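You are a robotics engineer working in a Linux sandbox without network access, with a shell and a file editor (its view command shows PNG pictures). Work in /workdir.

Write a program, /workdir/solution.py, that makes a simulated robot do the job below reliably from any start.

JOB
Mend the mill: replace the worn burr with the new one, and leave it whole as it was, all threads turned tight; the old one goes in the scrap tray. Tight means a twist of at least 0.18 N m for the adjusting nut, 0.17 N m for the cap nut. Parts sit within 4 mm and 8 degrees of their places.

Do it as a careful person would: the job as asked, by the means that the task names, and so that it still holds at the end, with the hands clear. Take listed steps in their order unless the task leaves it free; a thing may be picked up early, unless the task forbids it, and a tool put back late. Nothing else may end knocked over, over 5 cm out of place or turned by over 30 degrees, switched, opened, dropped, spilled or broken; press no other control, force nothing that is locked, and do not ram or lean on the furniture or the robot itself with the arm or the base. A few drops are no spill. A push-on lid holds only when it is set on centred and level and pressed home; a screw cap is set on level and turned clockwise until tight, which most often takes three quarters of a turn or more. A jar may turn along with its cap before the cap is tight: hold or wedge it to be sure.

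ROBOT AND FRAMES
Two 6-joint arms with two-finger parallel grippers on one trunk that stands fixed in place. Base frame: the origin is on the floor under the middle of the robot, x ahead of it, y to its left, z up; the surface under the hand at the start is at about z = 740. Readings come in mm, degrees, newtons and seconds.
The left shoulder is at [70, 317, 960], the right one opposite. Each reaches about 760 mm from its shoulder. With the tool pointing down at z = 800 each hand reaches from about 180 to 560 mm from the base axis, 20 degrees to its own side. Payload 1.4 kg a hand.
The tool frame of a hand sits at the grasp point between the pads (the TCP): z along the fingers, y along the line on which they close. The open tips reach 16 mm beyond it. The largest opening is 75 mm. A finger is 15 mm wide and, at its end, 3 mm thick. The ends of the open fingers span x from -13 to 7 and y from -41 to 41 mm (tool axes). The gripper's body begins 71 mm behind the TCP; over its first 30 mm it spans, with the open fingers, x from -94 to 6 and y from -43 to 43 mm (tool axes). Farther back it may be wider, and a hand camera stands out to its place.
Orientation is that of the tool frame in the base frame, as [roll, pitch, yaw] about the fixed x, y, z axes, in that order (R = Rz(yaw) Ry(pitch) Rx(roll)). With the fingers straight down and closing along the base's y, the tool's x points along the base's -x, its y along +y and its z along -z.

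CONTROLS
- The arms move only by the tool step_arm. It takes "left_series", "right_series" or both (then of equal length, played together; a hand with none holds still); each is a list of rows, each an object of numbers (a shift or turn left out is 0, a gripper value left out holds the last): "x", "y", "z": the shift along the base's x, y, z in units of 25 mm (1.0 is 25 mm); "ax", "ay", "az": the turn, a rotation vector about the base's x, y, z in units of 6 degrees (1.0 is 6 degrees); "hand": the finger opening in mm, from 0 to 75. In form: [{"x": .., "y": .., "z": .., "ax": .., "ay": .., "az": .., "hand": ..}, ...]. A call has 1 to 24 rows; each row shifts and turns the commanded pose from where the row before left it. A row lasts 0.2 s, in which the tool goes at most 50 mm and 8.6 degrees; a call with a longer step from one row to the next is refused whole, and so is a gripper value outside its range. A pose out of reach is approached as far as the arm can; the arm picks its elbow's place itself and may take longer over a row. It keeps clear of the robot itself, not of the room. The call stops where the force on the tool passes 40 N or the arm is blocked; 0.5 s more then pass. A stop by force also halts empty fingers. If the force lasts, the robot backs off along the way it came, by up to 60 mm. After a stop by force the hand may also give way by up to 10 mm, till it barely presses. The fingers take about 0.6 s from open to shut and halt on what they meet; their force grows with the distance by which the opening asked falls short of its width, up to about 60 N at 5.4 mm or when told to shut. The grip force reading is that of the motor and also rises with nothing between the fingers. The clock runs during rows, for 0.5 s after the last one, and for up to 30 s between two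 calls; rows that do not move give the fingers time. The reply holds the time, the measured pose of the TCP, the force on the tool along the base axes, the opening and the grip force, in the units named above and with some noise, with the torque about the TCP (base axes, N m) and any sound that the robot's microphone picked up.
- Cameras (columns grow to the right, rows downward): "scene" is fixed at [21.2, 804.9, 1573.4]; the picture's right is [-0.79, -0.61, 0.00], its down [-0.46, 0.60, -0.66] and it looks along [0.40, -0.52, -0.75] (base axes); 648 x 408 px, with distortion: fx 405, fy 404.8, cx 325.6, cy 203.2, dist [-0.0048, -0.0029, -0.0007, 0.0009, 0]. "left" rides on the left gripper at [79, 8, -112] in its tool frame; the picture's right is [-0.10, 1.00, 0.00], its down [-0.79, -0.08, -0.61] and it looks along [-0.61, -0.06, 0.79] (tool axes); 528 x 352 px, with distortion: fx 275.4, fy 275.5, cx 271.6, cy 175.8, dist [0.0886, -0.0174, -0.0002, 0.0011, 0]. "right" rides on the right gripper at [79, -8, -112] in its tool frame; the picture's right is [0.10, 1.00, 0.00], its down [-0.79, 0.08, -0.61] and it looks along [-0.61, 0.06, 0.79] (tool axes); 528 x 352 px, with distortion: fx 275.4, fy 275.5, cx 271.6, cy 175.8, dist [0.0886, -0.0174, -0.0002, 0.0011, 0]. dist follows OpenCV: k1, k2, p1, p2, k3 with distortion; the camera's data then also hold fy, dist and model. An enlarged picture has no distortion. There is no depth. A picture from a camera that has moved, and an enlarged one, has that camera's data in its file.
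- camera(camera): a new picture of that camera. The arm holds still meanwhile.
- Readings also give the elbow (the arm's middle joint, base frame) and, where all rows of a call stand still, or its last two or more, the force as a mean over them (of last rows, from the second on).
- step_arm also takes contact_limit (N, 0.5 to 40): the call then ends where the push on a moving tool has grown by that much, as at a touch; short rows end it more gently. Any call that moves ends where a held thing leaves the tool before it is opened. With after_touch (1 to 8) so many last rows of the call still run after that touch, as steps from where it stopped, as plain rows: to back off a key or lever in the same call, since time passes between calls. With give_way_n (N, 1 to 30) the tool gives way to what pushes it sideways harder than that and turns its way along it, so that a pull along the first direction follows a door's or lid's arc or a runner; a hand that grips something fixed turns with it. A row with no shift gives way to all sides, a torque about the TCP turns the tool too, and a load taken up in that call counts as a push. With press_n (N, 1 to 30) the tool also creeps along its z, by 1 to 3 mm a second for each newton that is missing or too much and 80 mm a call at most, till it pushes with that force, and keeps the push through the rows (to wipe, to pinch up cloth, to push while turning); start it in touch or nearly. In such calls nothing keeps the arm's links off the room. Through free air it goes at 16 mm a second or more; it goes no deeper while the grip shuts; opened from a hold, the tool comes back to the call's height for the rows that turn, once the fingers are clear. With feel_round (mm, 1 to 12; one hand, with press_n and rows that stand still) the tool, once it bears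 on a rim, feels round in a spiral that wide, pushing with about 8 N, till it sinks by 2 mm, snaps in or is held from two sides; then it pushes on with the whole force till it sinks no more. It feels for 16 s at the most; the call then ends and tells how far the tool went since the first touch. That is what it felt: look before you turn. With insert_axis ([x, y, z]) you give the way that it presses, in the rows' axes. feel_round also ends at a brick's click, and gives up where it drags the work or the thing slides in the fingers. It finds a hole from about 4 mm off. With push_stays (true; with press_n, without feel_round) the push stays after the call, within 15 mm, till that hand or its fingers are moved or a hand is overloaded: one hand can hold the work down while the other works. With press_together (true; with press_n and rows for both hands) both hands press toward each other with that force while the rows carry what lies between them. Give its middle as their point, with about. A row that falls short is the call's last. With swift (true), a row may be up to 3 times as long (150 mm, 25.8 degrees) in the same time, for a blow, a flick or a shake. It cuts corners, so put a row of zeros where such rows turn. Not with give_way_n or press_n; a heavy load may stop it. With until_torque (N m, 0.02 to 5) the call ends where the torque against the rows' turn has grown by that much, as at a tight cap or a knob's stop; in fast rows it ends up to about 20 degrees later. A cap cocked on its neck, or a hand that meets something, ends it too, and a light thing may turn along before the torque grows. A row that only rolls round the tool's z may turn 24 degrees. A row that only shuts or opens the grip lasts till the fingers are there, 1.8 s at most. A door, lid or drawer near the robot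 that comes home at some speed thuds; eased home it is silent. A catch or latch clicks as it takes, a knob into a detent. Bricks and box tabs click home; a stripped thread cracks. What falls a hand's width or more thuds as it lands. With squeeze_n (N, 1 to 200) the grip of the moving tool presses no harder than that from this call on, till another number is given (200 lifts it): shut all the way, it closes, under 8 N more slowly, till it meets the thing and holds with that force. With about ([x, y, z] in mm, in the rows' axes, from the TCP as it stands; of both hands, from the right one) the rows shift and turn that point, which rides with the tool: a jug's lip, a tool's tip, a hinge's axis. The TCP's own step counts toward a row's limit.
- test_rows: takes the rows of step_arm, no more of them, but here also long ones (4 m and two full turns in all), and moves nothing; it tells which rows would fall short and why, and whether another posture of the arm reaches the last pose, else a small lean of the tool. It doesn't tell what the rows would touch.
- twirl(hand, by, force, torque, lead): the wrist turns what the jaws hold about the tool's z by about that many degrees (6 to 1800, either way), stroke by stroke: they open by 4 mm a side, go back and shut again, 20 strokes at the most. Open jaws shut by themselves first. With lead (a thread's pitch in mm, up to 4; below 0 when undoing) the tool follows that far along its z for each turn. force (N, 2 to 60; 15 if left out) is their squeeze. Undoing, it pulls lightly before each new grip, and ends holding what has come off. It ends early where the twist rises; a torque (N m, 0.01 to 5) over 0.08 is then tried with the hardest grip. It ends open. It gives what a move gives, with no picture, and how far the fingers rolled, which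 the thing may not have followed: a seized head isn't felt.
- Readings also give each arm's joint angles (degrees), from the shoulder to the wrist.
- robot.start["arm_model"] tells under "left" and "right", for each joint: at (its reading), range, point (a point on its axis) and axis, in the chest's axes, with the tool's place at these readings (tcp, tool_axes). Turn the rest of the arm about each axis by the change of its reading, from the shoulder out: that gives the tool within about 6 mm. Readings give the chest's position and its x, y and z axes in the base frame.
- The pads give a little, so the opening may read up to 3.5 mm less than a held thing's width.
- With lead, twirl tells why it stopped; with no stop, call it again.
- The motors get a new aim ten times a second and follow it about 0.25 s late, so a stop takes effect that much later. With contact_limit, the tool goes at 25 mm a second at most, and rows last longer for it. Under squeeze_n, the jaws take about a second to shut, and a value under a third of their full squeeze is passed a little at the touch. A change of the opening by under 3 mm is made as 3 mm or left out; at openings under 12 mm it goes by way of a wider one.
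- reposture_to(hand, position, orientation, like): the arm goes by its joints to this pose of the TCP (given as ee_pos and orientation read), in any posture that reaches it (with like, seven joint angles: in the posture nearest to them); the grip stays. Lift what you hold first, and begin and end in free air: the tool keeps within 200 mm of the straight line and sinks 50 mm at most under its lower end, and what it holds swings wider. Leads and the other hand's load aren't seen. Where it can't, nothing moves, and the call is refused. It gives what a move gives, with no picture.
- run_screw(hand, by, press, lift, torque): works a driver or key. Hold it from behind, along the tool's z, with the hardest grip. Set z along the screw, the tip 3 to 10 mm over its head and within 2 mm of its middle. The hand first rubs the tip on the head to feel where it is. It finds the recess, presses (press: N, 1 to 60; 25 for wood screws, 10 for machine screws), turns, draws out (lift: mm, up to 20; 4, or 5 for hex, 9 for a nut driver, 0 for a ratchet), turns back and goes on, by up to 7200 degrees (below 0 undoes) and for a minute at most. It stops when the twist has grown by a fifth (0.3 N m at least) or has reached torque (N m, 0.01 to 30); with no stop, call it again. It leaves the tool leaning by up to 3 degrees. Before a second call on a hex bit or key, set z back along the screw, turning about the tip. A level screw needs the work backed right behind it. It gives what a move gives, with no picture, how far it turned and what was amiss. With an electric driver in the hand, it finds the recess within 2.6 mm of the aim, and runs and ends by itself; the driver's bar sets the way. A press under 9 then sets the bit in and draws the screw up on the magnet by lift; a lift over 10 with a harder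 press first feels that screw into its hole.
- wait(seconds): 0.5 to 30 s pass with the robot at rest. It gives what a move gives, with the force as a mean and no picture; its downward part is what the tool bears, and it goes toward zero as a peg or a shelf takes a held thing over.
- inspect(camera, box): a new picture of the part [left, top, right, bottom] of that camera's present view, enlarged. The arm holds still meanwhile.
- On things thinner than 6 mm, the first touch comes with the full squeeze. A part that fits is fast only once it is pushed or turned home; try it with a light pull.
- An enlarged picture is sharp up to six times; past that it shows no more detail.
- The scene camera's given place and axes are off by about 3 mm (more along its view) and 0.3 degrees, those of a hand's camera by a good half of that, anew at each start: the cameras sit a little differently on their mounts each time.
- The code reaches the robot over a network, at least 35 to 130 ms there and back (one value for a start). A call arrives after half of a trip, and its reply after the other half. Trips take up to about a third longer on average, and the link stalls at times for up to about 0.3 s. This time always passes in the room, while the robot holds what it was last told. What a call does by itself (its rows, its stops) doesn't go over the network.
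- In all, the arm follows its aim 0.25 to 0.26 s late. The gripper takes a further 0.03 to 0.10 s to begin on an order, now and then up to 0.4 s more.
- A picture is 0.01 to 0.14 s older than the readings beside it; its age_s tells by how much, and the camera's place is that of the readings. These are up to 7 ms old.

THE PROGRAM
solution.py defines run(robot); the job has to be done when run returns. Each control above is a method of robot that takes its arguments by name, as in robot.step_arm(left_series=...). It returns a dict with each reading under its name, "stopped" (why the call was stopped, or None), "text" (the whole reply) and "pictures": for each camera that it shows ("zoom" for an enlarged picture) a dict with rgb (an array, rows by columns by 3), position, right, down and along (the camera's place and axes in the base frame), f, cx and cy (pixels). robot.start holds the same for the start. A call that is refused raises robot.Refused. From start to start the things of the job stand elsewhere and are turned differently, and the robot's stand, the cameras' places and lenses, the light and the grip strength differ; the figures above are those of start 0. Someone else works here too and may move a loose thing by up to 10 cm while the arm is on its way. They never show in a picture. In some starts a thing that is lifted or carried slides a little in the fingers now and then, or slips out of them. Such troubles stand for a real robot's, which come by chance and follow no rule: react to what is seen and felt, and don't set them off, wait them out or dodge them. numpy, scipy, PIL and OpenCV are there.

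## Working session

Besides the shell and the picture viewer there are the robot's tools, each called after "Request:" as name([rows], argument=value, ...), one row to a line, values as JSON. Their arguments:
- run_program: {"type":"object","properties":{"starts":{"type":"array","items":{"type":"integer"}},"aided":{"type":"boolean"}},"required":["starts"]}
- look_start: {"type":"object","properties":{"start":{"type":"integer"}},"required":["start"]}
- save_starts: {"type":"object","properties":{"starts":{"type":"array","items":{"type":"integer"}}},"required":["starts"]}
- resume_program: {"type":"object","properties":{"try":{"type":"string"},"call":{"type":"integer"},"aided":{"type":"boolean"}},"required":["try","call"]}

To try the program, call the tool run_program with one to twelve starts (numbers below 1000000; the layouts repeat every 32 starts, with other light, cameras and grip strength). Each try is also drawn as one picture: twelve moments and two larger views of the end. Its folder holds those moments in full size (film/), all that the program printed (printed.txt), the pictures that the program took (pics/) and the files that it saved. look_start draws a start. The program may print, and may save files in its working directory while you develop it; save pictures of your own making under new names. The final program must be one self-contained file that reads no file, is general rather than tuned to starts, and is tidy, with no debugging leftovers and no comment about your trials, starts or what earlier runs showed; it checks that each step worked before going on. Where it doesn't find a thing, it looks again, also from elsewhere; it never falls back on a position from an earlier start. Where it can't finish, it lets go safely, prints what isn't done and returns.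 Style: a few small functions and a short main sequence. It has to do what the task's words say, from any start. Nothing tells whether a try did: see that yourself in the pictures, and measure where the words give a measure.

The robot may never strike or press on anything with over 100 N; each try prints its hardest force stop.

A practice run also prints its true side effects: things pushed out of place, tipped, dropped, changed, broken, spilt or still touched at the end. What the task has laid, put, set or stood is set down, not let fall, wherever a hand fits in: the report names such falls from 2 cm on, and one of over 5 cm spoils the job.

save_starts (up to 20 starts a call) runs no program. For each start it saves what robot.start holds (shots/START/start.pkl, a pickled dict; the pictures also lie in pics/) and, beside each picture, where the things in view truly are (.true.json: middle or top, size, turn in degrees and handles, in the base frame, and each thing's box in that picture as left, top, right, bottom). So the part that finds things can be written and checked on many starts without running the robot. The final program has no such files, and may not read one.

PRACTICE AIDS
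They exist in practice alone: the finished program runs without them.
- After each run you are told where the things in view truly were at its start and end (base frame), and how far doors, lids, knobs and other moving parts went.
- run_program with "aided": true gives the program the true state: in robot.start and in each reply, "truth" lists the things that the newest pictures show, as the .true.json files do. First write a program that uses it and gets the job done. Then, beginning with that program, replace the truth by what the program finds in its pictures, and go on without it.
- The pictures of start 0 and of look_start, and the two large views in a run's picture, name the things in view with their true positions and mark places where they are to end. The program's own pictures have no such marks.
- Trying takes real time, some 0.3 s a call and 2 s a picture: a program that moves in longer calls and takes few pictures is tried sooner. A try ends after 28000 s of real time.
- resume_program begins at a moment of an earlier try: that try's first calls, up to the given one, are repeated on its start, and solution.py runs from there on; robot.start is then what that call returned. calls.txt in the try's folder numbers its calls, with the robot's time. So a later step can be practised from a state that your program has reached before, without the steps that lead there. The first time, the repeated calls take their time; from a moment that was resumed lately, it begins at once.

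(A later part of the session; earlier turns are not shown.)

```bash
cd /workdir; sed -n 830,1300p dev/core.py
```

```text
                                            for tilt in (0, -12, 12)], give((4, 1, 4), 8, yaw), part.hold, 7)
        fit = slid if slid.quality > firm.quality + 0.1 else firm
        if fit.quality > 0.55:
            self.note(part, fit.pose, self.held)
        return fit.quality > 0.55

    def feel_grip(self, part):
        if not -4.5 < self.arm['gripper_width'] - part.width < 2:
            raise Setback(f'the {part.name} is not in the fingers')

    # ------------------------------------------------------------ planning

    def on_mill(self, pose):
        return norm((pose - self.loose[MILL])[:2, 3]) < 30

    def lift(self, pose):
        """How far a part has to rise from this pose before it may move sideways."""
        return TABLE + TIP + 15 - pose[2, 3] if self.on_mill(pose) else 40

    def allows(self, arm, part, pose, grasp, obstacles):
        """Whether the arm can take or leave the part at this pose, touching nothing else."""
        low, near = pose @ grasp, raised(upright(pose[:3, 3], yaw_of(pose)) @ grasp, self.lift(pose))
        if self.on_mill(pose):
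            ends = (-SPAN, SPAN) if part.pitch else (0,)
            steepest = 26 if arm.distance(pose[:3, 3]) < 460 else 36
            return lean_of(grasp) < steepest and all(arm.reaches(turned(hand, by, pose[:3, 3]))
                                                     for hand in (near, low) for by in ends)
        if not (arm.reaches(low) and arm.reaches(near)):
            return False
        high = arm.above(near)
        balls = np.array([apply(hand, HAND[:, :3]) for hand in [low, *between(low, near, 2), *between(near, high, 8)]])
        if (obstacles.query(balls)[0] < HAND[:, 3] + self.margin).any():
            return False
        if balls[..., 0].min() < 240:
            self.use(arm)
            return arm.spares_robot([high, near, low])
        return True

    def stance(self, arm, part, pose, grasp, yaw=None, exact=False):
        """The pose turned so that the arm can work there: facing it, or with the part as near that yaw as may be."""
        facing = arm.bearing(pose[:3, 3]) - yaw_of(grasp) - 180
        yaw, exact = (facing, False) if yaw is None else (yaw, exact)
        yaws = sorted(facing + np.arange(-80, 81, 10), key=lambda other: abs(wrap(other - yaw)))
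        obstacles = cKDTree(self.solids(part))
        poses = (turned(pose, other - yaw_of(pose), pose[:3, 3]) for other in [yaw] + yaws * (not exact))
        return next((pose for pose in poses if self.allows(arm, part, pose, grasp, obstacles)), None)

    def free_places(self, arm, part, grasp, taker):
        """Poses on the bare table where the arm can leave the part for the taker, the handiest first."""
        room = 4 * cv2.distanceTransform(cv2.medianBlur(np.uint8(self.bare), 5), cv2.DIST_L2, 5)
        places, obstacles = GRID[::4, ::4][room[::4, ::4] > 55], cKDTree(self.solids(part))
        cost = np.maximum(*(np.abs(one.distance(places) - 360) for one in (arm, taker))) \
            + 0.2 * norm(places - self.loose[MILL][:3, 3], axis=1)
        for place in places[np.argsort(cost)]:
            for aside in (0, 25, -25):
                pose = upright(place, arm.bearing(place) + aside - yaw_of(grasp) - 180)
                body = apply(pose, part.solid)
                if sample(room, (body[None, :, :2] - GRID[0, 0, :2]) / 4).min() > 25 and obstacles.query(body)[0].min() > 40 \
                        and self.allows(arm, part, pose, grasp, obstacles) \
                        and (taker is arm or self.stance(taker, part, pose, pinch(part.hold, 0, 20)) is not None):
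                    yield pose

    def destination(self, arm, part, grasp, goal, taker):
        """The pose at which the arm can leave the part at its goal (None for anywhere on the table), else None."""
        if goal is MILL:
            yaw = self.crank_home() if part is CRANK else None
            return self.stance(arm, part, raised(self.loose[MILL], part.seat), grasp, yaw)
        if goal is TRAY:
            return self.stance(arm, part, raised(self.loose[TRAY], 4), grasp)
        return next(self.free_places(arm, part, grasp, taker), None)

    def plan(self, part, goal):
        """An arm, its grasp, and the poses at which it takes and leaves the part. Where no arm can take it
        to its goal, that is a place on the way; the goal that is reached comes last."""
        worker, pose = self.arms[0], self.pose(part)
        taker = min(self.arms, key=lambda arm: arm.distance(self.loose[TRAY][:3, 3])) if goal is TRAY else worker
        for reached, self.margin, lean in product(dict.fromkeys([goal, None]), MARGINS, LEANS):
            for arm in self.arms[:1 if part in self.stack or reached is MILL else 2]:
                behind = part is CRANK and abs(wrap(yaw_of(pose) - arm.bearing(pose[:3, 3]))) > 90
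                grasp = pinch(part.hold, 180 * behind, lean)
                source = self.stance(arm, part, pose, grasp, yaw_of(pose) if part is CRANK else None, part in self.loose)
                target = None if source is None else self.destination(arm, part, grasp, reached, taker)
                if target is not None:
                    return arm, grasp, source, target, reached
        raise Trouble(f'no arm can move the {part.name}')

    def plan_tipping(self, form):
        """An arm, its grasp on a fallen part, the pose at which it takes that, and the grasp's tipped counterpart."""
        pose = self.pose(form)
        for slack, self.margin, arm, (heading, first, last) in product(range(0, 50, 7), MARGINS, self.arms, TIPPINGS):
            grasp = pinch(form.hold, heading, first + slack * np.sign(last))
            source = self.stance(arm, form, pose, grasp, yaw_of(pose) if form.period else None, True)
            if source is not None:
                return arm, grasp, source, pinch(form.hold, heading, last)
        raise Trouble(f'no arm can take the {form.name}')

    # ------------------------------------------------------------ handling

    def slide(self, part, line, step, end):
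        """Steps the held part up or down the vertical through a pose, till its foot is that far above the pose
        or it resists. Returns its height, and, if it resists, how far the hand lags behind its aim."""
        lag, short, (x, y, height) = 0, 0, (self.pose(part) - line)[:3, 3]
        while (end - height) * step > 0:
            play = 1 if short > 0.35 * abs(step) else 0.8 / max(np.hypot(x, y), 0.8)
            self.arm.go(frame([x * play, y * play, height + step]) @ line @ inv(self.held[part]), 3)
            self.feel_grip(part)
            aim, (x, y, height) = height + step, (self.pose(part) - line)[:3, 3]
            short = (aim - height) * np.sign(step)
            lag = max(0, lag + short)
            if lag > (7 if step < 0 and self.arm['contact_force'][2] > 9 else 13):
                return height, lag
        return height, 0

    def ease(self, rise):
        self.arm.play([np.r_[rise * UP, 0, 0, 0] / 2] * 2 * bool(rise))

    def close_on(self, part, squeeze):
        self.arm.grip(0, squeeze)
        self.feel_grip(part)

    def approach(self, part, source, grasp):
        """Brings the open fingers down round a part, and sees where exactly that is."""
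        arm, on_mill = self.arm, part in self.stack
        if not part.period:
            self.note(part, source, self.stack if on_mill else self.loose)
        arm.travel(raised(self.pose(part) @ grasp, self.lift(source)), part.width + 14)
        if on_mill:
            self.sight_mill()
        else:
            self.measure(part, 8)
        arm.go(raised(self.pose(part) @ grasp, 20), 15, within=2)
        arm.go(self.pose(part) @ grasp, 6, within=1.5)
        self.measure(part, 2)

    def take(self, part, source, grasp):
        """Pinches a part and lifts it clear; a nut is unscrewed first."""
        arm, on_mill = self.arm, part in self.stack
        if on_mill and part is CRANK:
            self.swing_crank(yaw_of(source), 6)
        self.approach(part, source, grasp)
        if on_mill and part.pitch:
            return self.unscrew(part, yaw_of(source), grasp)
        arm.go(self.pose(part) @ grasp, 6, within=0.8)
        self.close_on(part, part.squeeze)
        if not self.draw_up(part):
            raise Setback(f'the {part.name} sticks')

    def draw_up(self, part):
        """Lifts the pinched part clear; tells whether it came."""
        pose, where = self.pose(part), self.stack if part in self.stack else self.loose
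        line = upright(pose[:3, 3], yaw_of(pose))
        self.note(part, pose, self.held)
        if where is self.stack:
            height, lag = self.slide(part, line, 6, 10)
            if lag:
                self.ease(-0.7 * lag)
                self.note(part, pose, where)
                return False
            self.slide(part, line, 10, self.lift(line) - 8)
        self.arm.go(raised(line, self.lift(line)) @ inv(self.held[part]), 6)
        self.check_grip(part)
        return True

    def let_go(self, part, where):
        pose = self.pose(part)
        self.arm.grip(part.width + 14)
        self.note(part, upright(pose[:3, 3], yaw_of(pose)), where)
        self.arm.go(raised(self.arm.pose(), self.lift(pose)), 10)

    def hover(self, part, target):
        self.arm.travel(raised(target, 40) @ inv(self.held[part]))
        self.feel_grip(part)

    def lower(self, part, target):
        """Lowers the held part till it bears on the table or the tray, and lets it go."""
        self.arm.go(raised(target, 20) @ inv(self.held[part]), 8)
        height, lag = self.slide(part, target, -5, -30)
        if height > 14 or not lag:
            self.bare[norm(GRID - target[:3, 3], axis=-1) < 20] = False
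            raise Setback(f'the {part.name} does not come to stand')
        self.ease(lag)
        self.let_go(part, self.loose)

    def set_down(self, part, target):
        self.hover(part, target)
        self.check_grip(part)
        self.lower(part, target)
        self.measure(part, 4)

    def check_tray(self, point):
        """Makes sure that the tray, and no bare table, lies all round a point."""
        view = self.look(point, 60, TRAY)
        ring = np.array([point + turn(angle * UP) @ [radius, 0, 0] for angle in range(0, 360, 10) for radius in (21, 26)])
        ring, masks = view.pixels(ring[view.shows(ring)]), view.masks()
        if len(ring) < 10 or share(masks['bare'], ring) > 0.15 or share(masks['red'], ring) < 0.15:
            raise Setback('the scrap tray is not where it was')

    def put_in_tray(self, part, target):
        self.hover(part, target)
        self.check_grip(part)
        self.check_tray(target[:3, 3])
        self.lower(part, target)
        self.measure(part, 4)
        self.check_tray(self.pose(part)[:3, 3])

    def tip_up(self, part):
        """Takes a fallen part and lets it down with the wrist tipped, so that it rolls toward upright."""
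        form = self.form(part)
        arm, grasp, source, tipped = self.plan_tipping(form)
        target = self.destination(arm, form, tipped, None, arm)
        if target is None:
            raise Trouble(f'there is no room to stand the {part.name} up')
        self.use(arm)
        self.take(form, source, grasp)
        arm.go(arm.above(arm.pose()))
        self.held[form] = inv(tipped)
        self.hover(form, target)
        self.lower(form, target)
        self.find(part)

    def put_on(self, part, target):
        """Threads the held part on the shaft and lowers it to its seat; a nut is screwed down."""
        line = turned(target, SPAN * bool(part.pitch), target[:3, 3])
        tip, bottom = TIP - part.seat, part.mouth - part.seat
        self.arm.travel(raised(line, tip + 15) @ inv(self.held[part]))
        for nudge in ((0, 0, 0), (0, 0, 0), (1, 0, 0), (-1, 0, 0)):
            self.arm.go(raised(line, tip + 15) @ inv(self.held[part]), 6)
            if not (self.sight_mill() and self.check_grip(part)):
                raise Setback(f'the {part.name} cannot be aimed at the shaft')
            self.arm.go(raised(line, tip + 6) @ inv(self.held[part]), 4, within=1)
            self.sight_mill()
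            self.arm.go(raised(line, tip + 2) @ frame(nudge) @ inv(self.held[part]), 3, within=0.6)
            height, lag = self.slide(part, line, -5, bottom - 6)
            if abs(height - bottom) < 2.5 and norm((self.pose(part) - line)[:2, 3]) < 3:
                break
            self.slide(part, line, 10, tip)
        else:
            raise Setback(f'the {part.name} does not go on the shaft')
        if part.pitch:
            return self.screw(part, yaw_of(target))
        self.ease(0.8 * lag)
        self.let_go(part, self.stack)
        self.note(part, line @ SAG if part is CRANK else line, self.stack)
        if self.measure(part, 2) > 3:
            raise Setback(f'the {part.name} is not down on its seat')

    # ------------------------------------------------------------ turning

    def regrip(self, nut, yaw, grasp, squeeze, look=False):
        """Opens the fingers, takes the hand round to that yaw and pinches the nut again."""
        self.arm.grip(nut.width + 11)
        self.note(nut, upright(self.axis(self.stack[nut][2, 3]), yaw), self.stack)
        if look:
            self.arm.go(raised(self.pose(nut) @ grasp, 1))
            self.measure(nut, 1.5)
            self.note(nut, upright(self.axis(np.clip(self.stack[nut][2, 3], nut.seat, nut.mouth)), yaw), self.stack)
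        self.arm.go(self.pose(nut) @ grasp, within=1)
        self.close_on(nut, squeeze)

    def axis(self, height):
        return apply(self.loose[MILL], height * UP)

    def twist(self, nut, by, press=0, **options):
        """Turns the pinched nut along its thread; tells whether a rise in the torque stopped it."""
        self.ease(-press)
        done, stopped = self.arm.circle(by, self.axis(0), by / 360 * nut.pitch, **options)
        self.stack[nut][2, 3] += done / 360 * nut.pitch
        self.note(nut, turned(self.pose(nut), done, self.axis(0)), self.stack)
        return bool(stopped)

    def unscrew(self, nut, yaw, grasp):
        for stroke in range(45):
            self.regrip(nut, yaw - SPAN, grasp, 200 if stroke % 6 == 0 else 35, look=stroke % 6 == 5)
            self.twist(nut, 2 * SPAN)
            if self.stack[nut][2, 3] > nut.mouth - 0.1 * nut.pitch:
                self.stack[nut][2, 3] = nut.mouth
                if self.draw_up(nut):
                    if nut is CAP:
                        self.stack[CRANK] = upright(CRANK.seat * UP, yaw_of(self.stack[CRANK])) @ SAG
                    return
        raise Trouble(f'the {nut.name} does not come off')

    def screw(self, nut, yaw):
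        """Runs the held nut down from the start of its thread to its seat."""
        grasp, drag = pinch(nut.hold, 0, lean_of(self.arm.pose())), []
        self.note(nut, upright(self.axis(nut.mouth), yaw + SPAN), self.stack)
        self.twist(nut, -2 * SPAN)
        self.ease(8)
        for stroke in range(45):
            self.regrip(nut, yaw + SPAN, grasp, 30, look=stroke % 6 == 3)
            press = 7 * (stroke < 4 or self.stack[nut][2, 3] > nut.mouth - nut.pitch)
            stopped = self.twist(nut, -2 * SPAN, press, until_torque=0.15)
            if not stopped:
                drag.append(self.arm['wrist_torque'][2])
                self.ease(press)
            if self.stack[nut][2, 3] < nut.seat + (1 if stopped else -0.5):
                self.drag = np.median(drag)
                return self.let_go(nut, self.stack)
        raise Setback(f'the {nut.name} does not run down its thread')

    def seize(self, nut, aside):
        """Comes down on a nut in the mill and pinches it hard, the hand turned aside by that much."""
        _, grasp, source, *_ = self.plan(nut, MILL)
        self.approach(nut, source, grasp)
        self.regrip(nut, yaw_of(source) + aside, grasp, 200)

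    def swing_crank(self, yaw, within):
        """Turns the loose crank by its knob till it points that way."""
        arm = self.arm
        for _ in range(7):
            by = self.crank_error(yaw)
            if abs(by) < within:
                return
            by, knob = np.clip(by, -60, 60), apply(self.pose(CRANK), KNOB)
            hands = (pinch(knob, arm.bearing(knob) - by / 2, lean) for lean in (15, 20, 25, 30, 35, 40, 45))
            hand = next((hand for hand in hands if all(arm.reaches(raised(turned(hand, k * by, self.axis(0)), 45))
                                                       for k in (0, 1))), None)
            if hand is None:
                break
            arm.travel(raised(hand, 45), 44)
            self.sight_mill()
            arm.go(hand, 8, within=1.5)
            arm.grip(0, 10)
            arm.circle(by, self.axis(0), 2 * (CAP not in self.stack))
            arm.grip(44)
            arm.go(raised(arm.pose(), 40), 10)
        raise Setback('the crank does not turn to where it should point')

    # ------------------------------------------------------------ whole steps

    def empty_hand(self, form):
        """Sets down what the fingers still hold, or notes where it was lost; opens them and draws them clear."""
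        self.arm.call('wait', seconds=1)
        if form in self.held:
            pose = self.pose(form)
            if abs(self.arm['gripper_width'] - form.width + 1) < 4:
                self.arm.go(raised(self.arm.pose(), max(self.lift(pose), 0)), 6)
                target = self.destination(self.arm, form, inv(self.held[form]), None, self.arm)
                if target is None:
                    raise Trouble(f'there is no room to set the {form.name} down')
                self.hover(form, target)
                return self.lower(form, target)
            if self.on_mill(pose) and pose[2, 3] < TABLE + TIP - 3:
                self.note(form, upright(self.axis(form.mouth), yaw_of(pose)), self.stack)
            else:
                self.note(form, upright([*pose[:2, 3], TABLE], yaw_of(pose)), self.loose)
        self.arm.grip(max(form.width + 14, self.arm['gripper_width']))
        self.arm.go(raised(self.arm.pose(), np.clip(TABLE + TIP + 30 - self.arm.pose()[2, 3], 0, 50)), 10)

    def recover(self, part):
        """Empties the hand after a setback, and finds the part and where it belongs again."""
        self.empty_hand(self.form(part))
        if part not in self.stack and not self.search(part):
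            lost_at = self.pose(self.form(part))
            if not self.on_mill(lost_at):
                raise Trouble(f'the {part.name} is nowhere to be seen')
            self.note(part, upright(self.axis(part.mouth), yaw_of(lost_at)), self.stack)
        if part is WORN:
            self.find(TRAY)
        self.use(self.arms[0])
        if not self.visit_mill():
            self.find(MILL)

    def carry(self, part, goal):
        """Takes a part to its goal (None for anywhere on the table) or a step nearer to it; tells whether it is there."""
        if self.form(part) is not part:
            return self.tip_up(part)
        arm, grasp, source, target, reached = self.plan(part, goal)
        self.use(arm)
        self.take(part, source, grasp)
        {MILL: self.put_on, TRAY: self.put_in_tray, None: self.set_down}[reached](part, target)
        return reached is goal

    def remove(self, part):
        return self.carry(part, None)

    def scrap(self, part):
        return self.carry(part, TRAY)

    def fit(self, part):
        return self.carry(part, MILL)

    def point(self, crank):
        """Turns the crank, while it is loose, to about where it pointed at first."""
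        self.swing_crank(self.crank_home(), 15)
        return crank in self.stack

    def tighten(self, nut):
        """Turns a nut on in small steps till the torque, less the joints' own drag, stands well above what tight means.
        Tells whether it got so far, and is on its seat."""
        self.seize(nut, SPAN)
        start, torques = self.arm.pose(), [0]
        for row in self.arm.rows(turned(start, -by, self.axis(0)) for by in range(3, 2 * SPAN, 3)):
            self.arm.play([row, np.zeros(6), np.zeros(6)])
            torques.append(self.arm['wrist_torque'][2] - self.drag)
            if np.mean(torques[-2:]) > 0.3:
                break
        self.let_go(nut, self.stack)
        self.measure(nut, 2)
        return np.convolve(torques, [0.5, 0.5]).max() > 0.25 and self.stack[nut][2, 3] < nut.seat + 1.5

    def lock(self, cap):
        """Tightens the cap nut with the crank pointing as at first. Running down, the nut drags the crank along."""
        if abs(self.crank_error(self.crank_home())) > 4:
            self.seize(cap, -25)
            self.twist(cap, 50)
            self.let_go(cap, self.stack)
            self.swing_crank(self.crank_home(), 2.5)
        return self.tighten(cap) and abs(self.crank_error(self.crank_home())) < 5

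    def persist(self, step, part):
        """Repeats a step till it tells that it is done, and recovers from its setbacks."""
        upset = False
        for _ in range(16):
            try:
                if upset:
                    self.recover(part)
                upset = False
                if step(part):
                    return
            except Setback as setback:
                print(f'Another go: {setback}.')
                upset = True
        raise Trouble(f'the {part.name} resists all goes')

    def finish(self):
        """Lets go of whatever is in the hand, and takes the hand away."""
        try:
            self.empty_hand(next(iter(self.held), NUT))
            self.arm.travel(self.arm.lookout(*REST))
        except Trouble as trouble:
            print(f'The hand is not clear: {trouble}.')


def run(robot):
    job = Job(robot)
    steps = [*((job.remove, part) for part in (CAP, CRANK, COVER, NUT, SPACER)), (job.scrap, WORN),
             (job.fit, NEW), (job.fit, SPACER), (job.fit, NUT), (job.tighten, NUT),
             (job.fit, COVER), (job.fit, CRANK), (job.point, CRANK), (job.fit, CAP), (job.lock, CAP)]
    try:
        job.survey()
        while steps:
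            job.persist(*steps[0])
            del steps[0]
    except Trouble as trouble:
        print(f'Stopped: {trouble}. Not done:', ', '.join(f'{step.__name__} the {part.name}' for step, part in steps))
    job.finish()
```

```bash
cd /workdir; cat dev/wrap.py; cat /tmp/edlib.py; ls runs/031 runs/031/* | head -40; cat dev/fn.sh dev/lg.sh; nproc; free -g
```

```text
"""dev wrapper: logs what core does"""
import sys,time,pickle,traceback;sys.path.insert(0,'/workdir/dev')
import core;from core import *;import tools;from tools import Proxy,draw
import numpy as np
hook=tools.hook;hook(core)
LOG=dict(robot=None,views=[],job=None)
NAMES={MILL:'coffee mill',NEW:'burr',WORN:'worn burr',SPACER:'spacer sleeve',NUT:'adjusting nut',COVER:'copper hopper cover',CRANK:'crank handle',CAP:'cap nut',TRAY:'scrap'}
def nm(shapes):
    if isinstance(shapes[0],Gripper): return 'grip'
    for t in NAMES:
        for k,f in enumerate(t.forms):
            if shapes is f.shapes: return (t.name.split()[-1] if t not in(CAP,) else 'cap')+(str(k) if k else '')
    return 'mill'
DEPTH=[0]
LOGF=open('log.txt','a')
def P(*a): print('#%d t%.0f'%(LOG['robot'].n,LOG['robot'].t),' '*DEPTH[0],*a,flush=True,file=LOGF)
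ofit=View.fit;orec=View.recognise;INREC=[0]
def keep(v,name,f):
    k=len(LOG['views']);LOG['views'].append(1)
    im=draw(v,1.5);cv2.putText(im,f"#{LOG['robot'].n} {name} q{f.quality:.2f}",(5,25),0,.8,(0,255,255),2)
    cv2.imwrite(f"v{LOG['robot'].n:04d}_{k:03d}_{name}.jpg",im)
    P('see',name,'q%.2f'%f.quality,f.change.round(1),'n',len(v.all[-1]['u']) if v.all else 0)
def dump(kind,v,shapes,a,k,f):
    pickle.dump((kind,nm(shapes),LOG['robot'].n,v.picture,v.pose,v.screens,shapes,a,k,tuple(f),dict(LOG['robot'].truth)),FITF);FITF.flush()
FITF=open('fits.pkl','ab')
def spy(name,tag):
    old=getattr(View,name)
    def g(s,shapes,*a,**k):
        INREC[0]+=1
        try: f=old(s,shapes,*a,**k)
        finally: INREC[0]-=1
        if name=='fit' and s.last: s.last['fit']=f
        if not INREC[0]:
            s.all=[L for L in getattr(s,'all',[]) if L.get('fit') is f]
            keep(s,nm(shapes)+tag,f);dump(name,s,shapes,a,k,f)
        return f
    setattr(View,name,g)
spy('fit','F');spy('recognise','');spy('refine','C')
def short(x):
    if isinstance(x,Thing): return x.name
    if isinstance(x,Arm): return x.side
    if isinstance(x,dict): return '{}'
    if isinstance(x,np.ndarray) and x.shape==(4,4): return f'{x[:3,3].round(1)}y{yaw_of(x):.0f}t{np.degrees(np.arccos(min(1,abs(x[2,2])))):.0f}'
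    if isinstance(x,(tuple,list)): return '('+', '.join(map(short,x))+')'
    if isinstance(x,(float,np.floating)): return '%.2f'%x
    return str(x)
def trace(cls,name,state=False):
    old=getattr(cls,name)
    def f(s,*a,**k):
        if cls is Job: LOG['job']=s
        P(name,*map(short,a),*[f'{n}={short(v)}' for n,v in k.items()]);DEPTH[0]+=1
        try: r=old(s,*a,**k)
        finally: DEPTH[0]-=1
        A=s.arm if cls is Job else s
        if r is not None or state: P('=>',short(r),*([ 'F',A['contact_force'],A['wrist_torque'],'w',A['gripper_width']] if state else []))
        return r
    f.__name__=name;setattr(cls,name,f)
for n in 'survey crank_error seize lock search tip_up plan_tipping check_tray empty_hand get_bearings plan take draw_up put_in_tray let_go set_down put_on unscrew screw tighten swing_crank recover carry'.split():
    if hasattr(Job,n): trace(Job,n)
for n in 'slide twist close_on'.split(): trace(Job,n,True)
ocal=Arm.calibrate
def cal(s,*a,**k):
    r=ocal(s,*a,**k)
    if r and s.maha>4: P('maha %.1f'%s.maha)
    return r
Arm.calibrate=cal
THINGS=[f for t in NAMES for f in t.forms]
class Pk(pickle.Pickler):
    def persistent_id(s,o):
        if isinstance(o,Thing): return THINGS.index(o)
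        if isinstance(o,Proxy): return 'robot'
class Un(pickle.Unpickler):
    def persistent_load(s,i): return LOG['robot'] if i=='robot' else THINGS[i]
def checkpoint(job,tag):
    r=LOG['robot'];P('CHECKPOINT',r.all,tag)
    with open(f'ck{r.all}.pkl','wb') as f: Pk(f).dump((job,r.n,r.all,r.truth))
def restore(path):
    job,n,al,tr=Un(open(path,'rb')).load();r=LOG['robot'];r.n,r.all,r.truth=n,al,tr;LOG['job']=job
    return job
def before(cls,name,fn):
    old=getattr(cls,name)
    def f(s,*a,**k):
        fn(s,*a,**k);return old(s,*a,**k)
    f.__name__=name;setattr(cls,name,f)
def after(cls,name,fn):
    old=getattr(cls,name)
    def f(s,*a,**k):
        r=old(s,*a,**k);fn(s,*a,**k);return r
    f.__name__=name;setattr(cls,name,f)
before(Job,'persist',lambda j,st,p: checkpoint(j,st.__name__+' '+p.name))
before(Job,'recover',lambda j,p: checkpoint(j,'recover '+p.name))
def crank_truth(j,nut,*a,**k):
    if nut is CAP and j.crank_yaw is not None and NEW in j.stack:
        r=LOG['robot'];r.camera(camera='scene');t=r.truth
        if 'crank handle' in t: P('TRUTH crank',t['crank handle']['yaw'],t['crank handle']['tilt'],'cap z',t['cap nut']['foot_top_z'],'mill',t['coffee mill']['yaw'])
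def watch_crank():
    for n in('twist','tighten'): after(Job,n,crank_truth)
    before(Job,'screw',crank_truth)
def go(robot,main=None):
    robot=LOG['robot']=Proxy(robot);robot.out=LOGF;robot.calls=open('steps.txt','w');t=time.time()
    try: (main or core.run)(robot)
    except Exception as e: traceback.print_exc(file=LOGF);print('FAILED',repr(e))
    P('END real %.0fs cpu %.0fs'%(time.time()-t,time.process_time()))
def tilt_truth(j,part):
    r=LOG['robot'];t=r.truth.get(NAMES[part]);P('TRUTH',part.name,t and (t['centre'],t['tilt']),'seen as',part.forms.index(j.form(part)))
def topple(j,part,k):
    """experiment: let a part fall over"""
    pose=j.pose(part);j.margin=10
    hold,heads=(KNOB,(90,-90)) if part is CRANK else (part.hold,(0,))
    for (first,last),arm,h in product([(42,-30),(35,-30)] if k%2==0 else [(-20,48),(-10,48),(0,48),(42,-30)],j.arms,heads):
        grasp=pinch(hold,h,first);src=j.stance(arm,part,pose,grasp,yaw_of(pose) if part is CRANK else None,True)
        if src is None: continue
        tipped=pinch(hold,h,last);tg=j.destination(arm,part,tipped,None,arm)
        if tg is not None: break
    else: return P('NO TOPPLE')
    j.use(arm);w=part.width
    if part is CRANK: part.width=26
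    try:
        j.take(part,src,grasp);arm.go(arm.above(arm.pose()));j.held[part]=inv(tipped)
        arm.travel(raised(tg,35+20*k)@tipped);j.let_go(part,j.loose)
    finally: part.width=w
    j.note(part,tg,j.loose);arm.call('wait',seconds=2)
def right(j,part):
    def step(p):
        tilt_truth(j,p)
        if j.form(p) is p: return True
        j.tip_up(p)
    step.__name__='right'
    try: j.find(part);j.persist(step,part)
    except Trouble as e: P('GAVEUP',e);j.empty_hand(j.form(part));return False
    return True
p='/workdir/dev/core.py';s=open(p).read()
def rep(a,b,n=1):
    global s
    assert s.count(a)==n,(s.count(a),a)
    s=s.replace(a,b)
def between(a,b,new):
    global s
    i=s.index(a);j=s.index(b,i) if b else len(s);s=s[:i]+new+s[j:]
def done():
    compile(s,p,'exec');open(p,'w').write(s)
S () 
{ 
    awk -v a=$2 -v b=$3 '$1>=a && $1<=b' runs/$1/steps.txt | sed 's/  */ /g; s/\[ /[/g; s/-0\. /0 /g; s/ 0\. / 0 /g' | cut -c1-135
}
L () 
{ 
    awk -v a=$2 -v b=$3 '{n=substr($1,2)+0} n>=a && n<=b' runs/$1/log.txt | grep -v -E "CHECK|millC|q0.[0-4]|close_on|=> None|=> True|draw_up|let_go" | sed 's/  */ /g; s/\[ /[/g' | cut -c1-140
}
#!/bin/bash
# condensed log: lg.sh run from-pattern lines
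awk "/$2/{p=1} p" /workdir/runs/$1/log.txt | grep -v -E "twist|close_on|=> False F|=> None F|=> True$" | sed 's/  */ /g; s/\[ /[/g' | cut -c1-${4:-120} | head -${3:-60}
2
               total        used        free      shared  buff/cache   available
Mem:               3           0           3           0           0           3
Swap:              0           0           0ls: cannot access 'runs/031': No such file or directory
ls: cannot access 'runs/031/*': No such file or directory
```

```bash
cd /workdir; ls; ls runs | tail -30; ls runs/031* -d; ls runs/031_*3 2>/dev/null | grep -v jpg | head -30; df -h /workdir | tail -1
```

```text
dev
pics
runs
shots
solution.py
start0
027_start0
027_start12
027_start14
027_start16
027_start3
027_start9
028_start14
029_start14
029_start9
030_start0
030_start11
030_start12
030_start14
030_start17
030_start20
030_start3
030_start9
031_start0
031_start11
031_start12
031_start16
031_start17
031_start22
031_start27
031_start3
032_start22
033_start1
033_start14
033_start5
033_start9
runs/031_start0
runs/031_start11
runs/031_start12
runs/031_start16
runs/031_start17
runs/031_start22
runs/031_start27
runs/031_start3
calls.txt
ck1028.pkl
ck1045.pkl
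ck1101.pkl
ck1122.pkl
ck1139.pkl
ck1210.pkl
ck1228.pkl
ck1307.pkl
ck1526.pkl
ck1577.pkl
ck1731.pkl
ck290.pkl
ck352.pkl
ck395.pkl
ck592.pkl
ck636.pkl
ck70.pkl
ck715.pkl
ck802.pkl
ck851.pkl
ck894.pkl
film
film.png
fits.pkl
log.txt
pics
printed.txt
solution.py
steps.txt
/dev/vda        252G   12G   70G  15% /
```

```bash
cd /workdir; for r in runs/031_start* runs/033_start*; do echo $r $(awk '/CHECKPOINT/{exit} /see (tray|burr|mill) /{print $4,$5}' $r/log.txt | tr '\n' ' ' | sed 's/ q/:/g'); done; cat dev/tools.py | head -80
```

```text
runs/031_start0 mill:0.74 burr:0.78 tray:1.00 mill:0.63 mill:0.00
runs/031_start11 mill:0.79 burr:0.72 tray:0.98 mill:0.74
runs/031_start12 mill:0.75 burr:0.13 burr:0.28 burr:0.12 tray:1.00 burr:0.33 burr:0.44 burr:0.31 burr:0.13 mill:0.73 burr:0.80 burr:0.88
runs/031_start16 mill:0.75 burr:0.80 tray:0.91 mill:0.52 mill:0.00 mill:0.83
runs/031_start17 mill:0.86 mill:0.24 mill:0.84 burr:0.28 tray:0.89 mill:0.75 burr:0.88 tray:0.88 tray:0.99
runs/031_start22 mill:0.83 burr:0.20 burr:0.36 burr:0.13 burr:0.11 tray:0.58 burr:0.14 burr:0.46 mill:0.84 burr:0.48 burr:0.27 tray:0.96 burr:0.87
runs/031_start27 mill:0.73 mill:0.36 mill:0.66 mill:0.76 burr:0.32 burr:0.20 mill:0.73 mill:0.94 mill:1.00 mill:0.74 mill:0.79 burr:0.88 tray:0.70
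runs/031_start3 mill:0.72 burr:0.08 burr:0.27 burr:0.12 tray:0.65 burr:0.33 burr:0.32 burr:0.17 tray:0.95 burr:0.68 mill:0.74
runs/033_start1 mill:0.82 burr:0.84 tray:0.99 mill:0.89 mill:0.53 mill:0.76 burr:0.92 burr:0.89 burr:0.83 burr:0.84 burr:0.29
runs/033_start14 mill:0.76 mill:0.25 burr:0.84 tray:0.99 mill:0.85 burr:0.91 burr:0.93 burr:0.89 burr:0.90 burr:0.28
runs/033_start5 mill:0.74 burr:0.00 burr:0.00 burr:0.00 burr:0.37 burr:0.28 tray:1.00 burr:0.73 burr:0.27 burr:0.17 burr:0.21 burr:0.41 mill:0.93 mill:0.00 mill:0.00 burr:0.88 burr:0.87 burr:0.91 burr:0.91 burr:0.18 burr:0.15 burr:0.00 burr:0.00 burr:0.40 burr:0.00 burr:0.22
runs/033_start9 mill:0.83 burr:0.90 tray:0.98 mill:0.81 burr:0.90 burr:0.96 burr:0.93 burr:0.93 burr:0.28
import pickle,sys,os,time
import numpy as np,cv2
np.set_printoptions(precision=2,suppress=True,linewidth=220)
def draw(v,k=2):
    im=cv2.resize(v.picture['rgb'][:,:,::-1],None,fx=k,fy=k,interpolation=cv2.INTER_CUBIC);im=(255*(im/255.)**.75).astype(np.uint8)
    for L in getattr(v,'all',[]):
        for u,ok in zip(L['u'],L['ok']):
            cv2.circle(im,tuple(np.int32(((u+.5)*k-.5)*16)),18,(255,255,0) if ok else (255,0,255),-1,cv2.LINE_AA,4)
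    return im
def hook(S):
    """keep every fit's points on the view, for drawing"""
    old=S.View.fit
    def fit(self,*a,**k):
        self.last=None;f=old(self,*a,**k)
        if self.last: self.all=getattr(self,'all',[])+[self.last]
        return f
    S.View.fit=fit
def save(v,name): cv2.imwrite(name+'.png',draw(v))
class Proxy:
    """robot wrapper: keeps truth, lets a resumed run have the layout's start"""
    def __init__(s,robot,shot=None):
        s.robot=robot;s.start=robot.start;s.truth={};s.n=0;s.all=0;s.last=None;s.t=0;s.out=sys.stdout;s.calls=None
        if shot is not None: s.start=pickle.load(open(f'/workdir/shots/{shot}/start.pkl','rb'))
    def __getattr__(s,name):
        if name=='Refused': return s.robot.Refused
        def f(**k):
            r=getattr(s.robot,name)(**k);s.n+=name!='test_rows';s.all+=1;s.last=r;s.t=r.get('time',s.t)
            for t in r.get('truth') or []: s.truth[t['name']]=t
            if s.calls and name!='test_rows':
                for sd in('left','right'):
                    if sd+'_series' in k:
                        d=np.sum([[w.get(c,0) for c in('x','y','z','ax','ay','az')] for w in k[sd+'_series']],0)*np.repeat([25,6],3)
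                        print(s.n,'%.0f'%s.t,sd[0],len(k[sd+'_series']),d.round(1),'->',*[np.array(r[sd+'_'+c]) for c in('ee_pos','orientation','contact_force','wrist_torque','gripper_width')],file=s.calls,flush=True)
            if r.get('stopped'): print('   STOP',r['stopped'][:110],file=s.out)
            ex=[l for l in r['text'].split('\n') if any(w in l.lower() for w in('sound','heard','click','thud','crack'))]
            if ex: print('   SOUND',ex,file=s.out)
            return r
        return f
    def tr(s,n):
        t=s.truth.get(n);return t and (t['centre'],t['yaw'],t['tilt'],t['foot_top_z'])
def show(A,n=''):
    print(n,'#%d'%A.robot.n,A.pose()[:3,3],'F',A['contact_force'],A['wrist_torque'],'w',A['gripper_width'],A['finger_force'])
def sheet(V,out='/tmp/m.png',cols=3,w=640):
    a=[cv2.resize(draw(v),(w,w*2//3),interpolation=cv2.INTER_AREA) for v in V]
    while len(a)%cols:a.append(a[0]*0)
    cv2.imwrite(out,np.vstack([np.hstack(a[i:i+cols]) for i in range(0,len(a),cols)]))
def boot(robot,core,side='left',shot=14,M=None,errors=None):
    robot=Proxy(robot,shot);A=core.Arm(robot,side);A.find_mount(A.wide);A.call('wait',seconds=.5)
    A.errors[:]=[-1.65,-0.05,0.76,0.35,-4.06,0.54,0,0,0,0,0,0,2.78,4.25,0.47,-0.31,-1.7,-1.2];A.spread[:6,:6]*=.01;A.spread[12:,12:]*=.1
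    return robot,A
```

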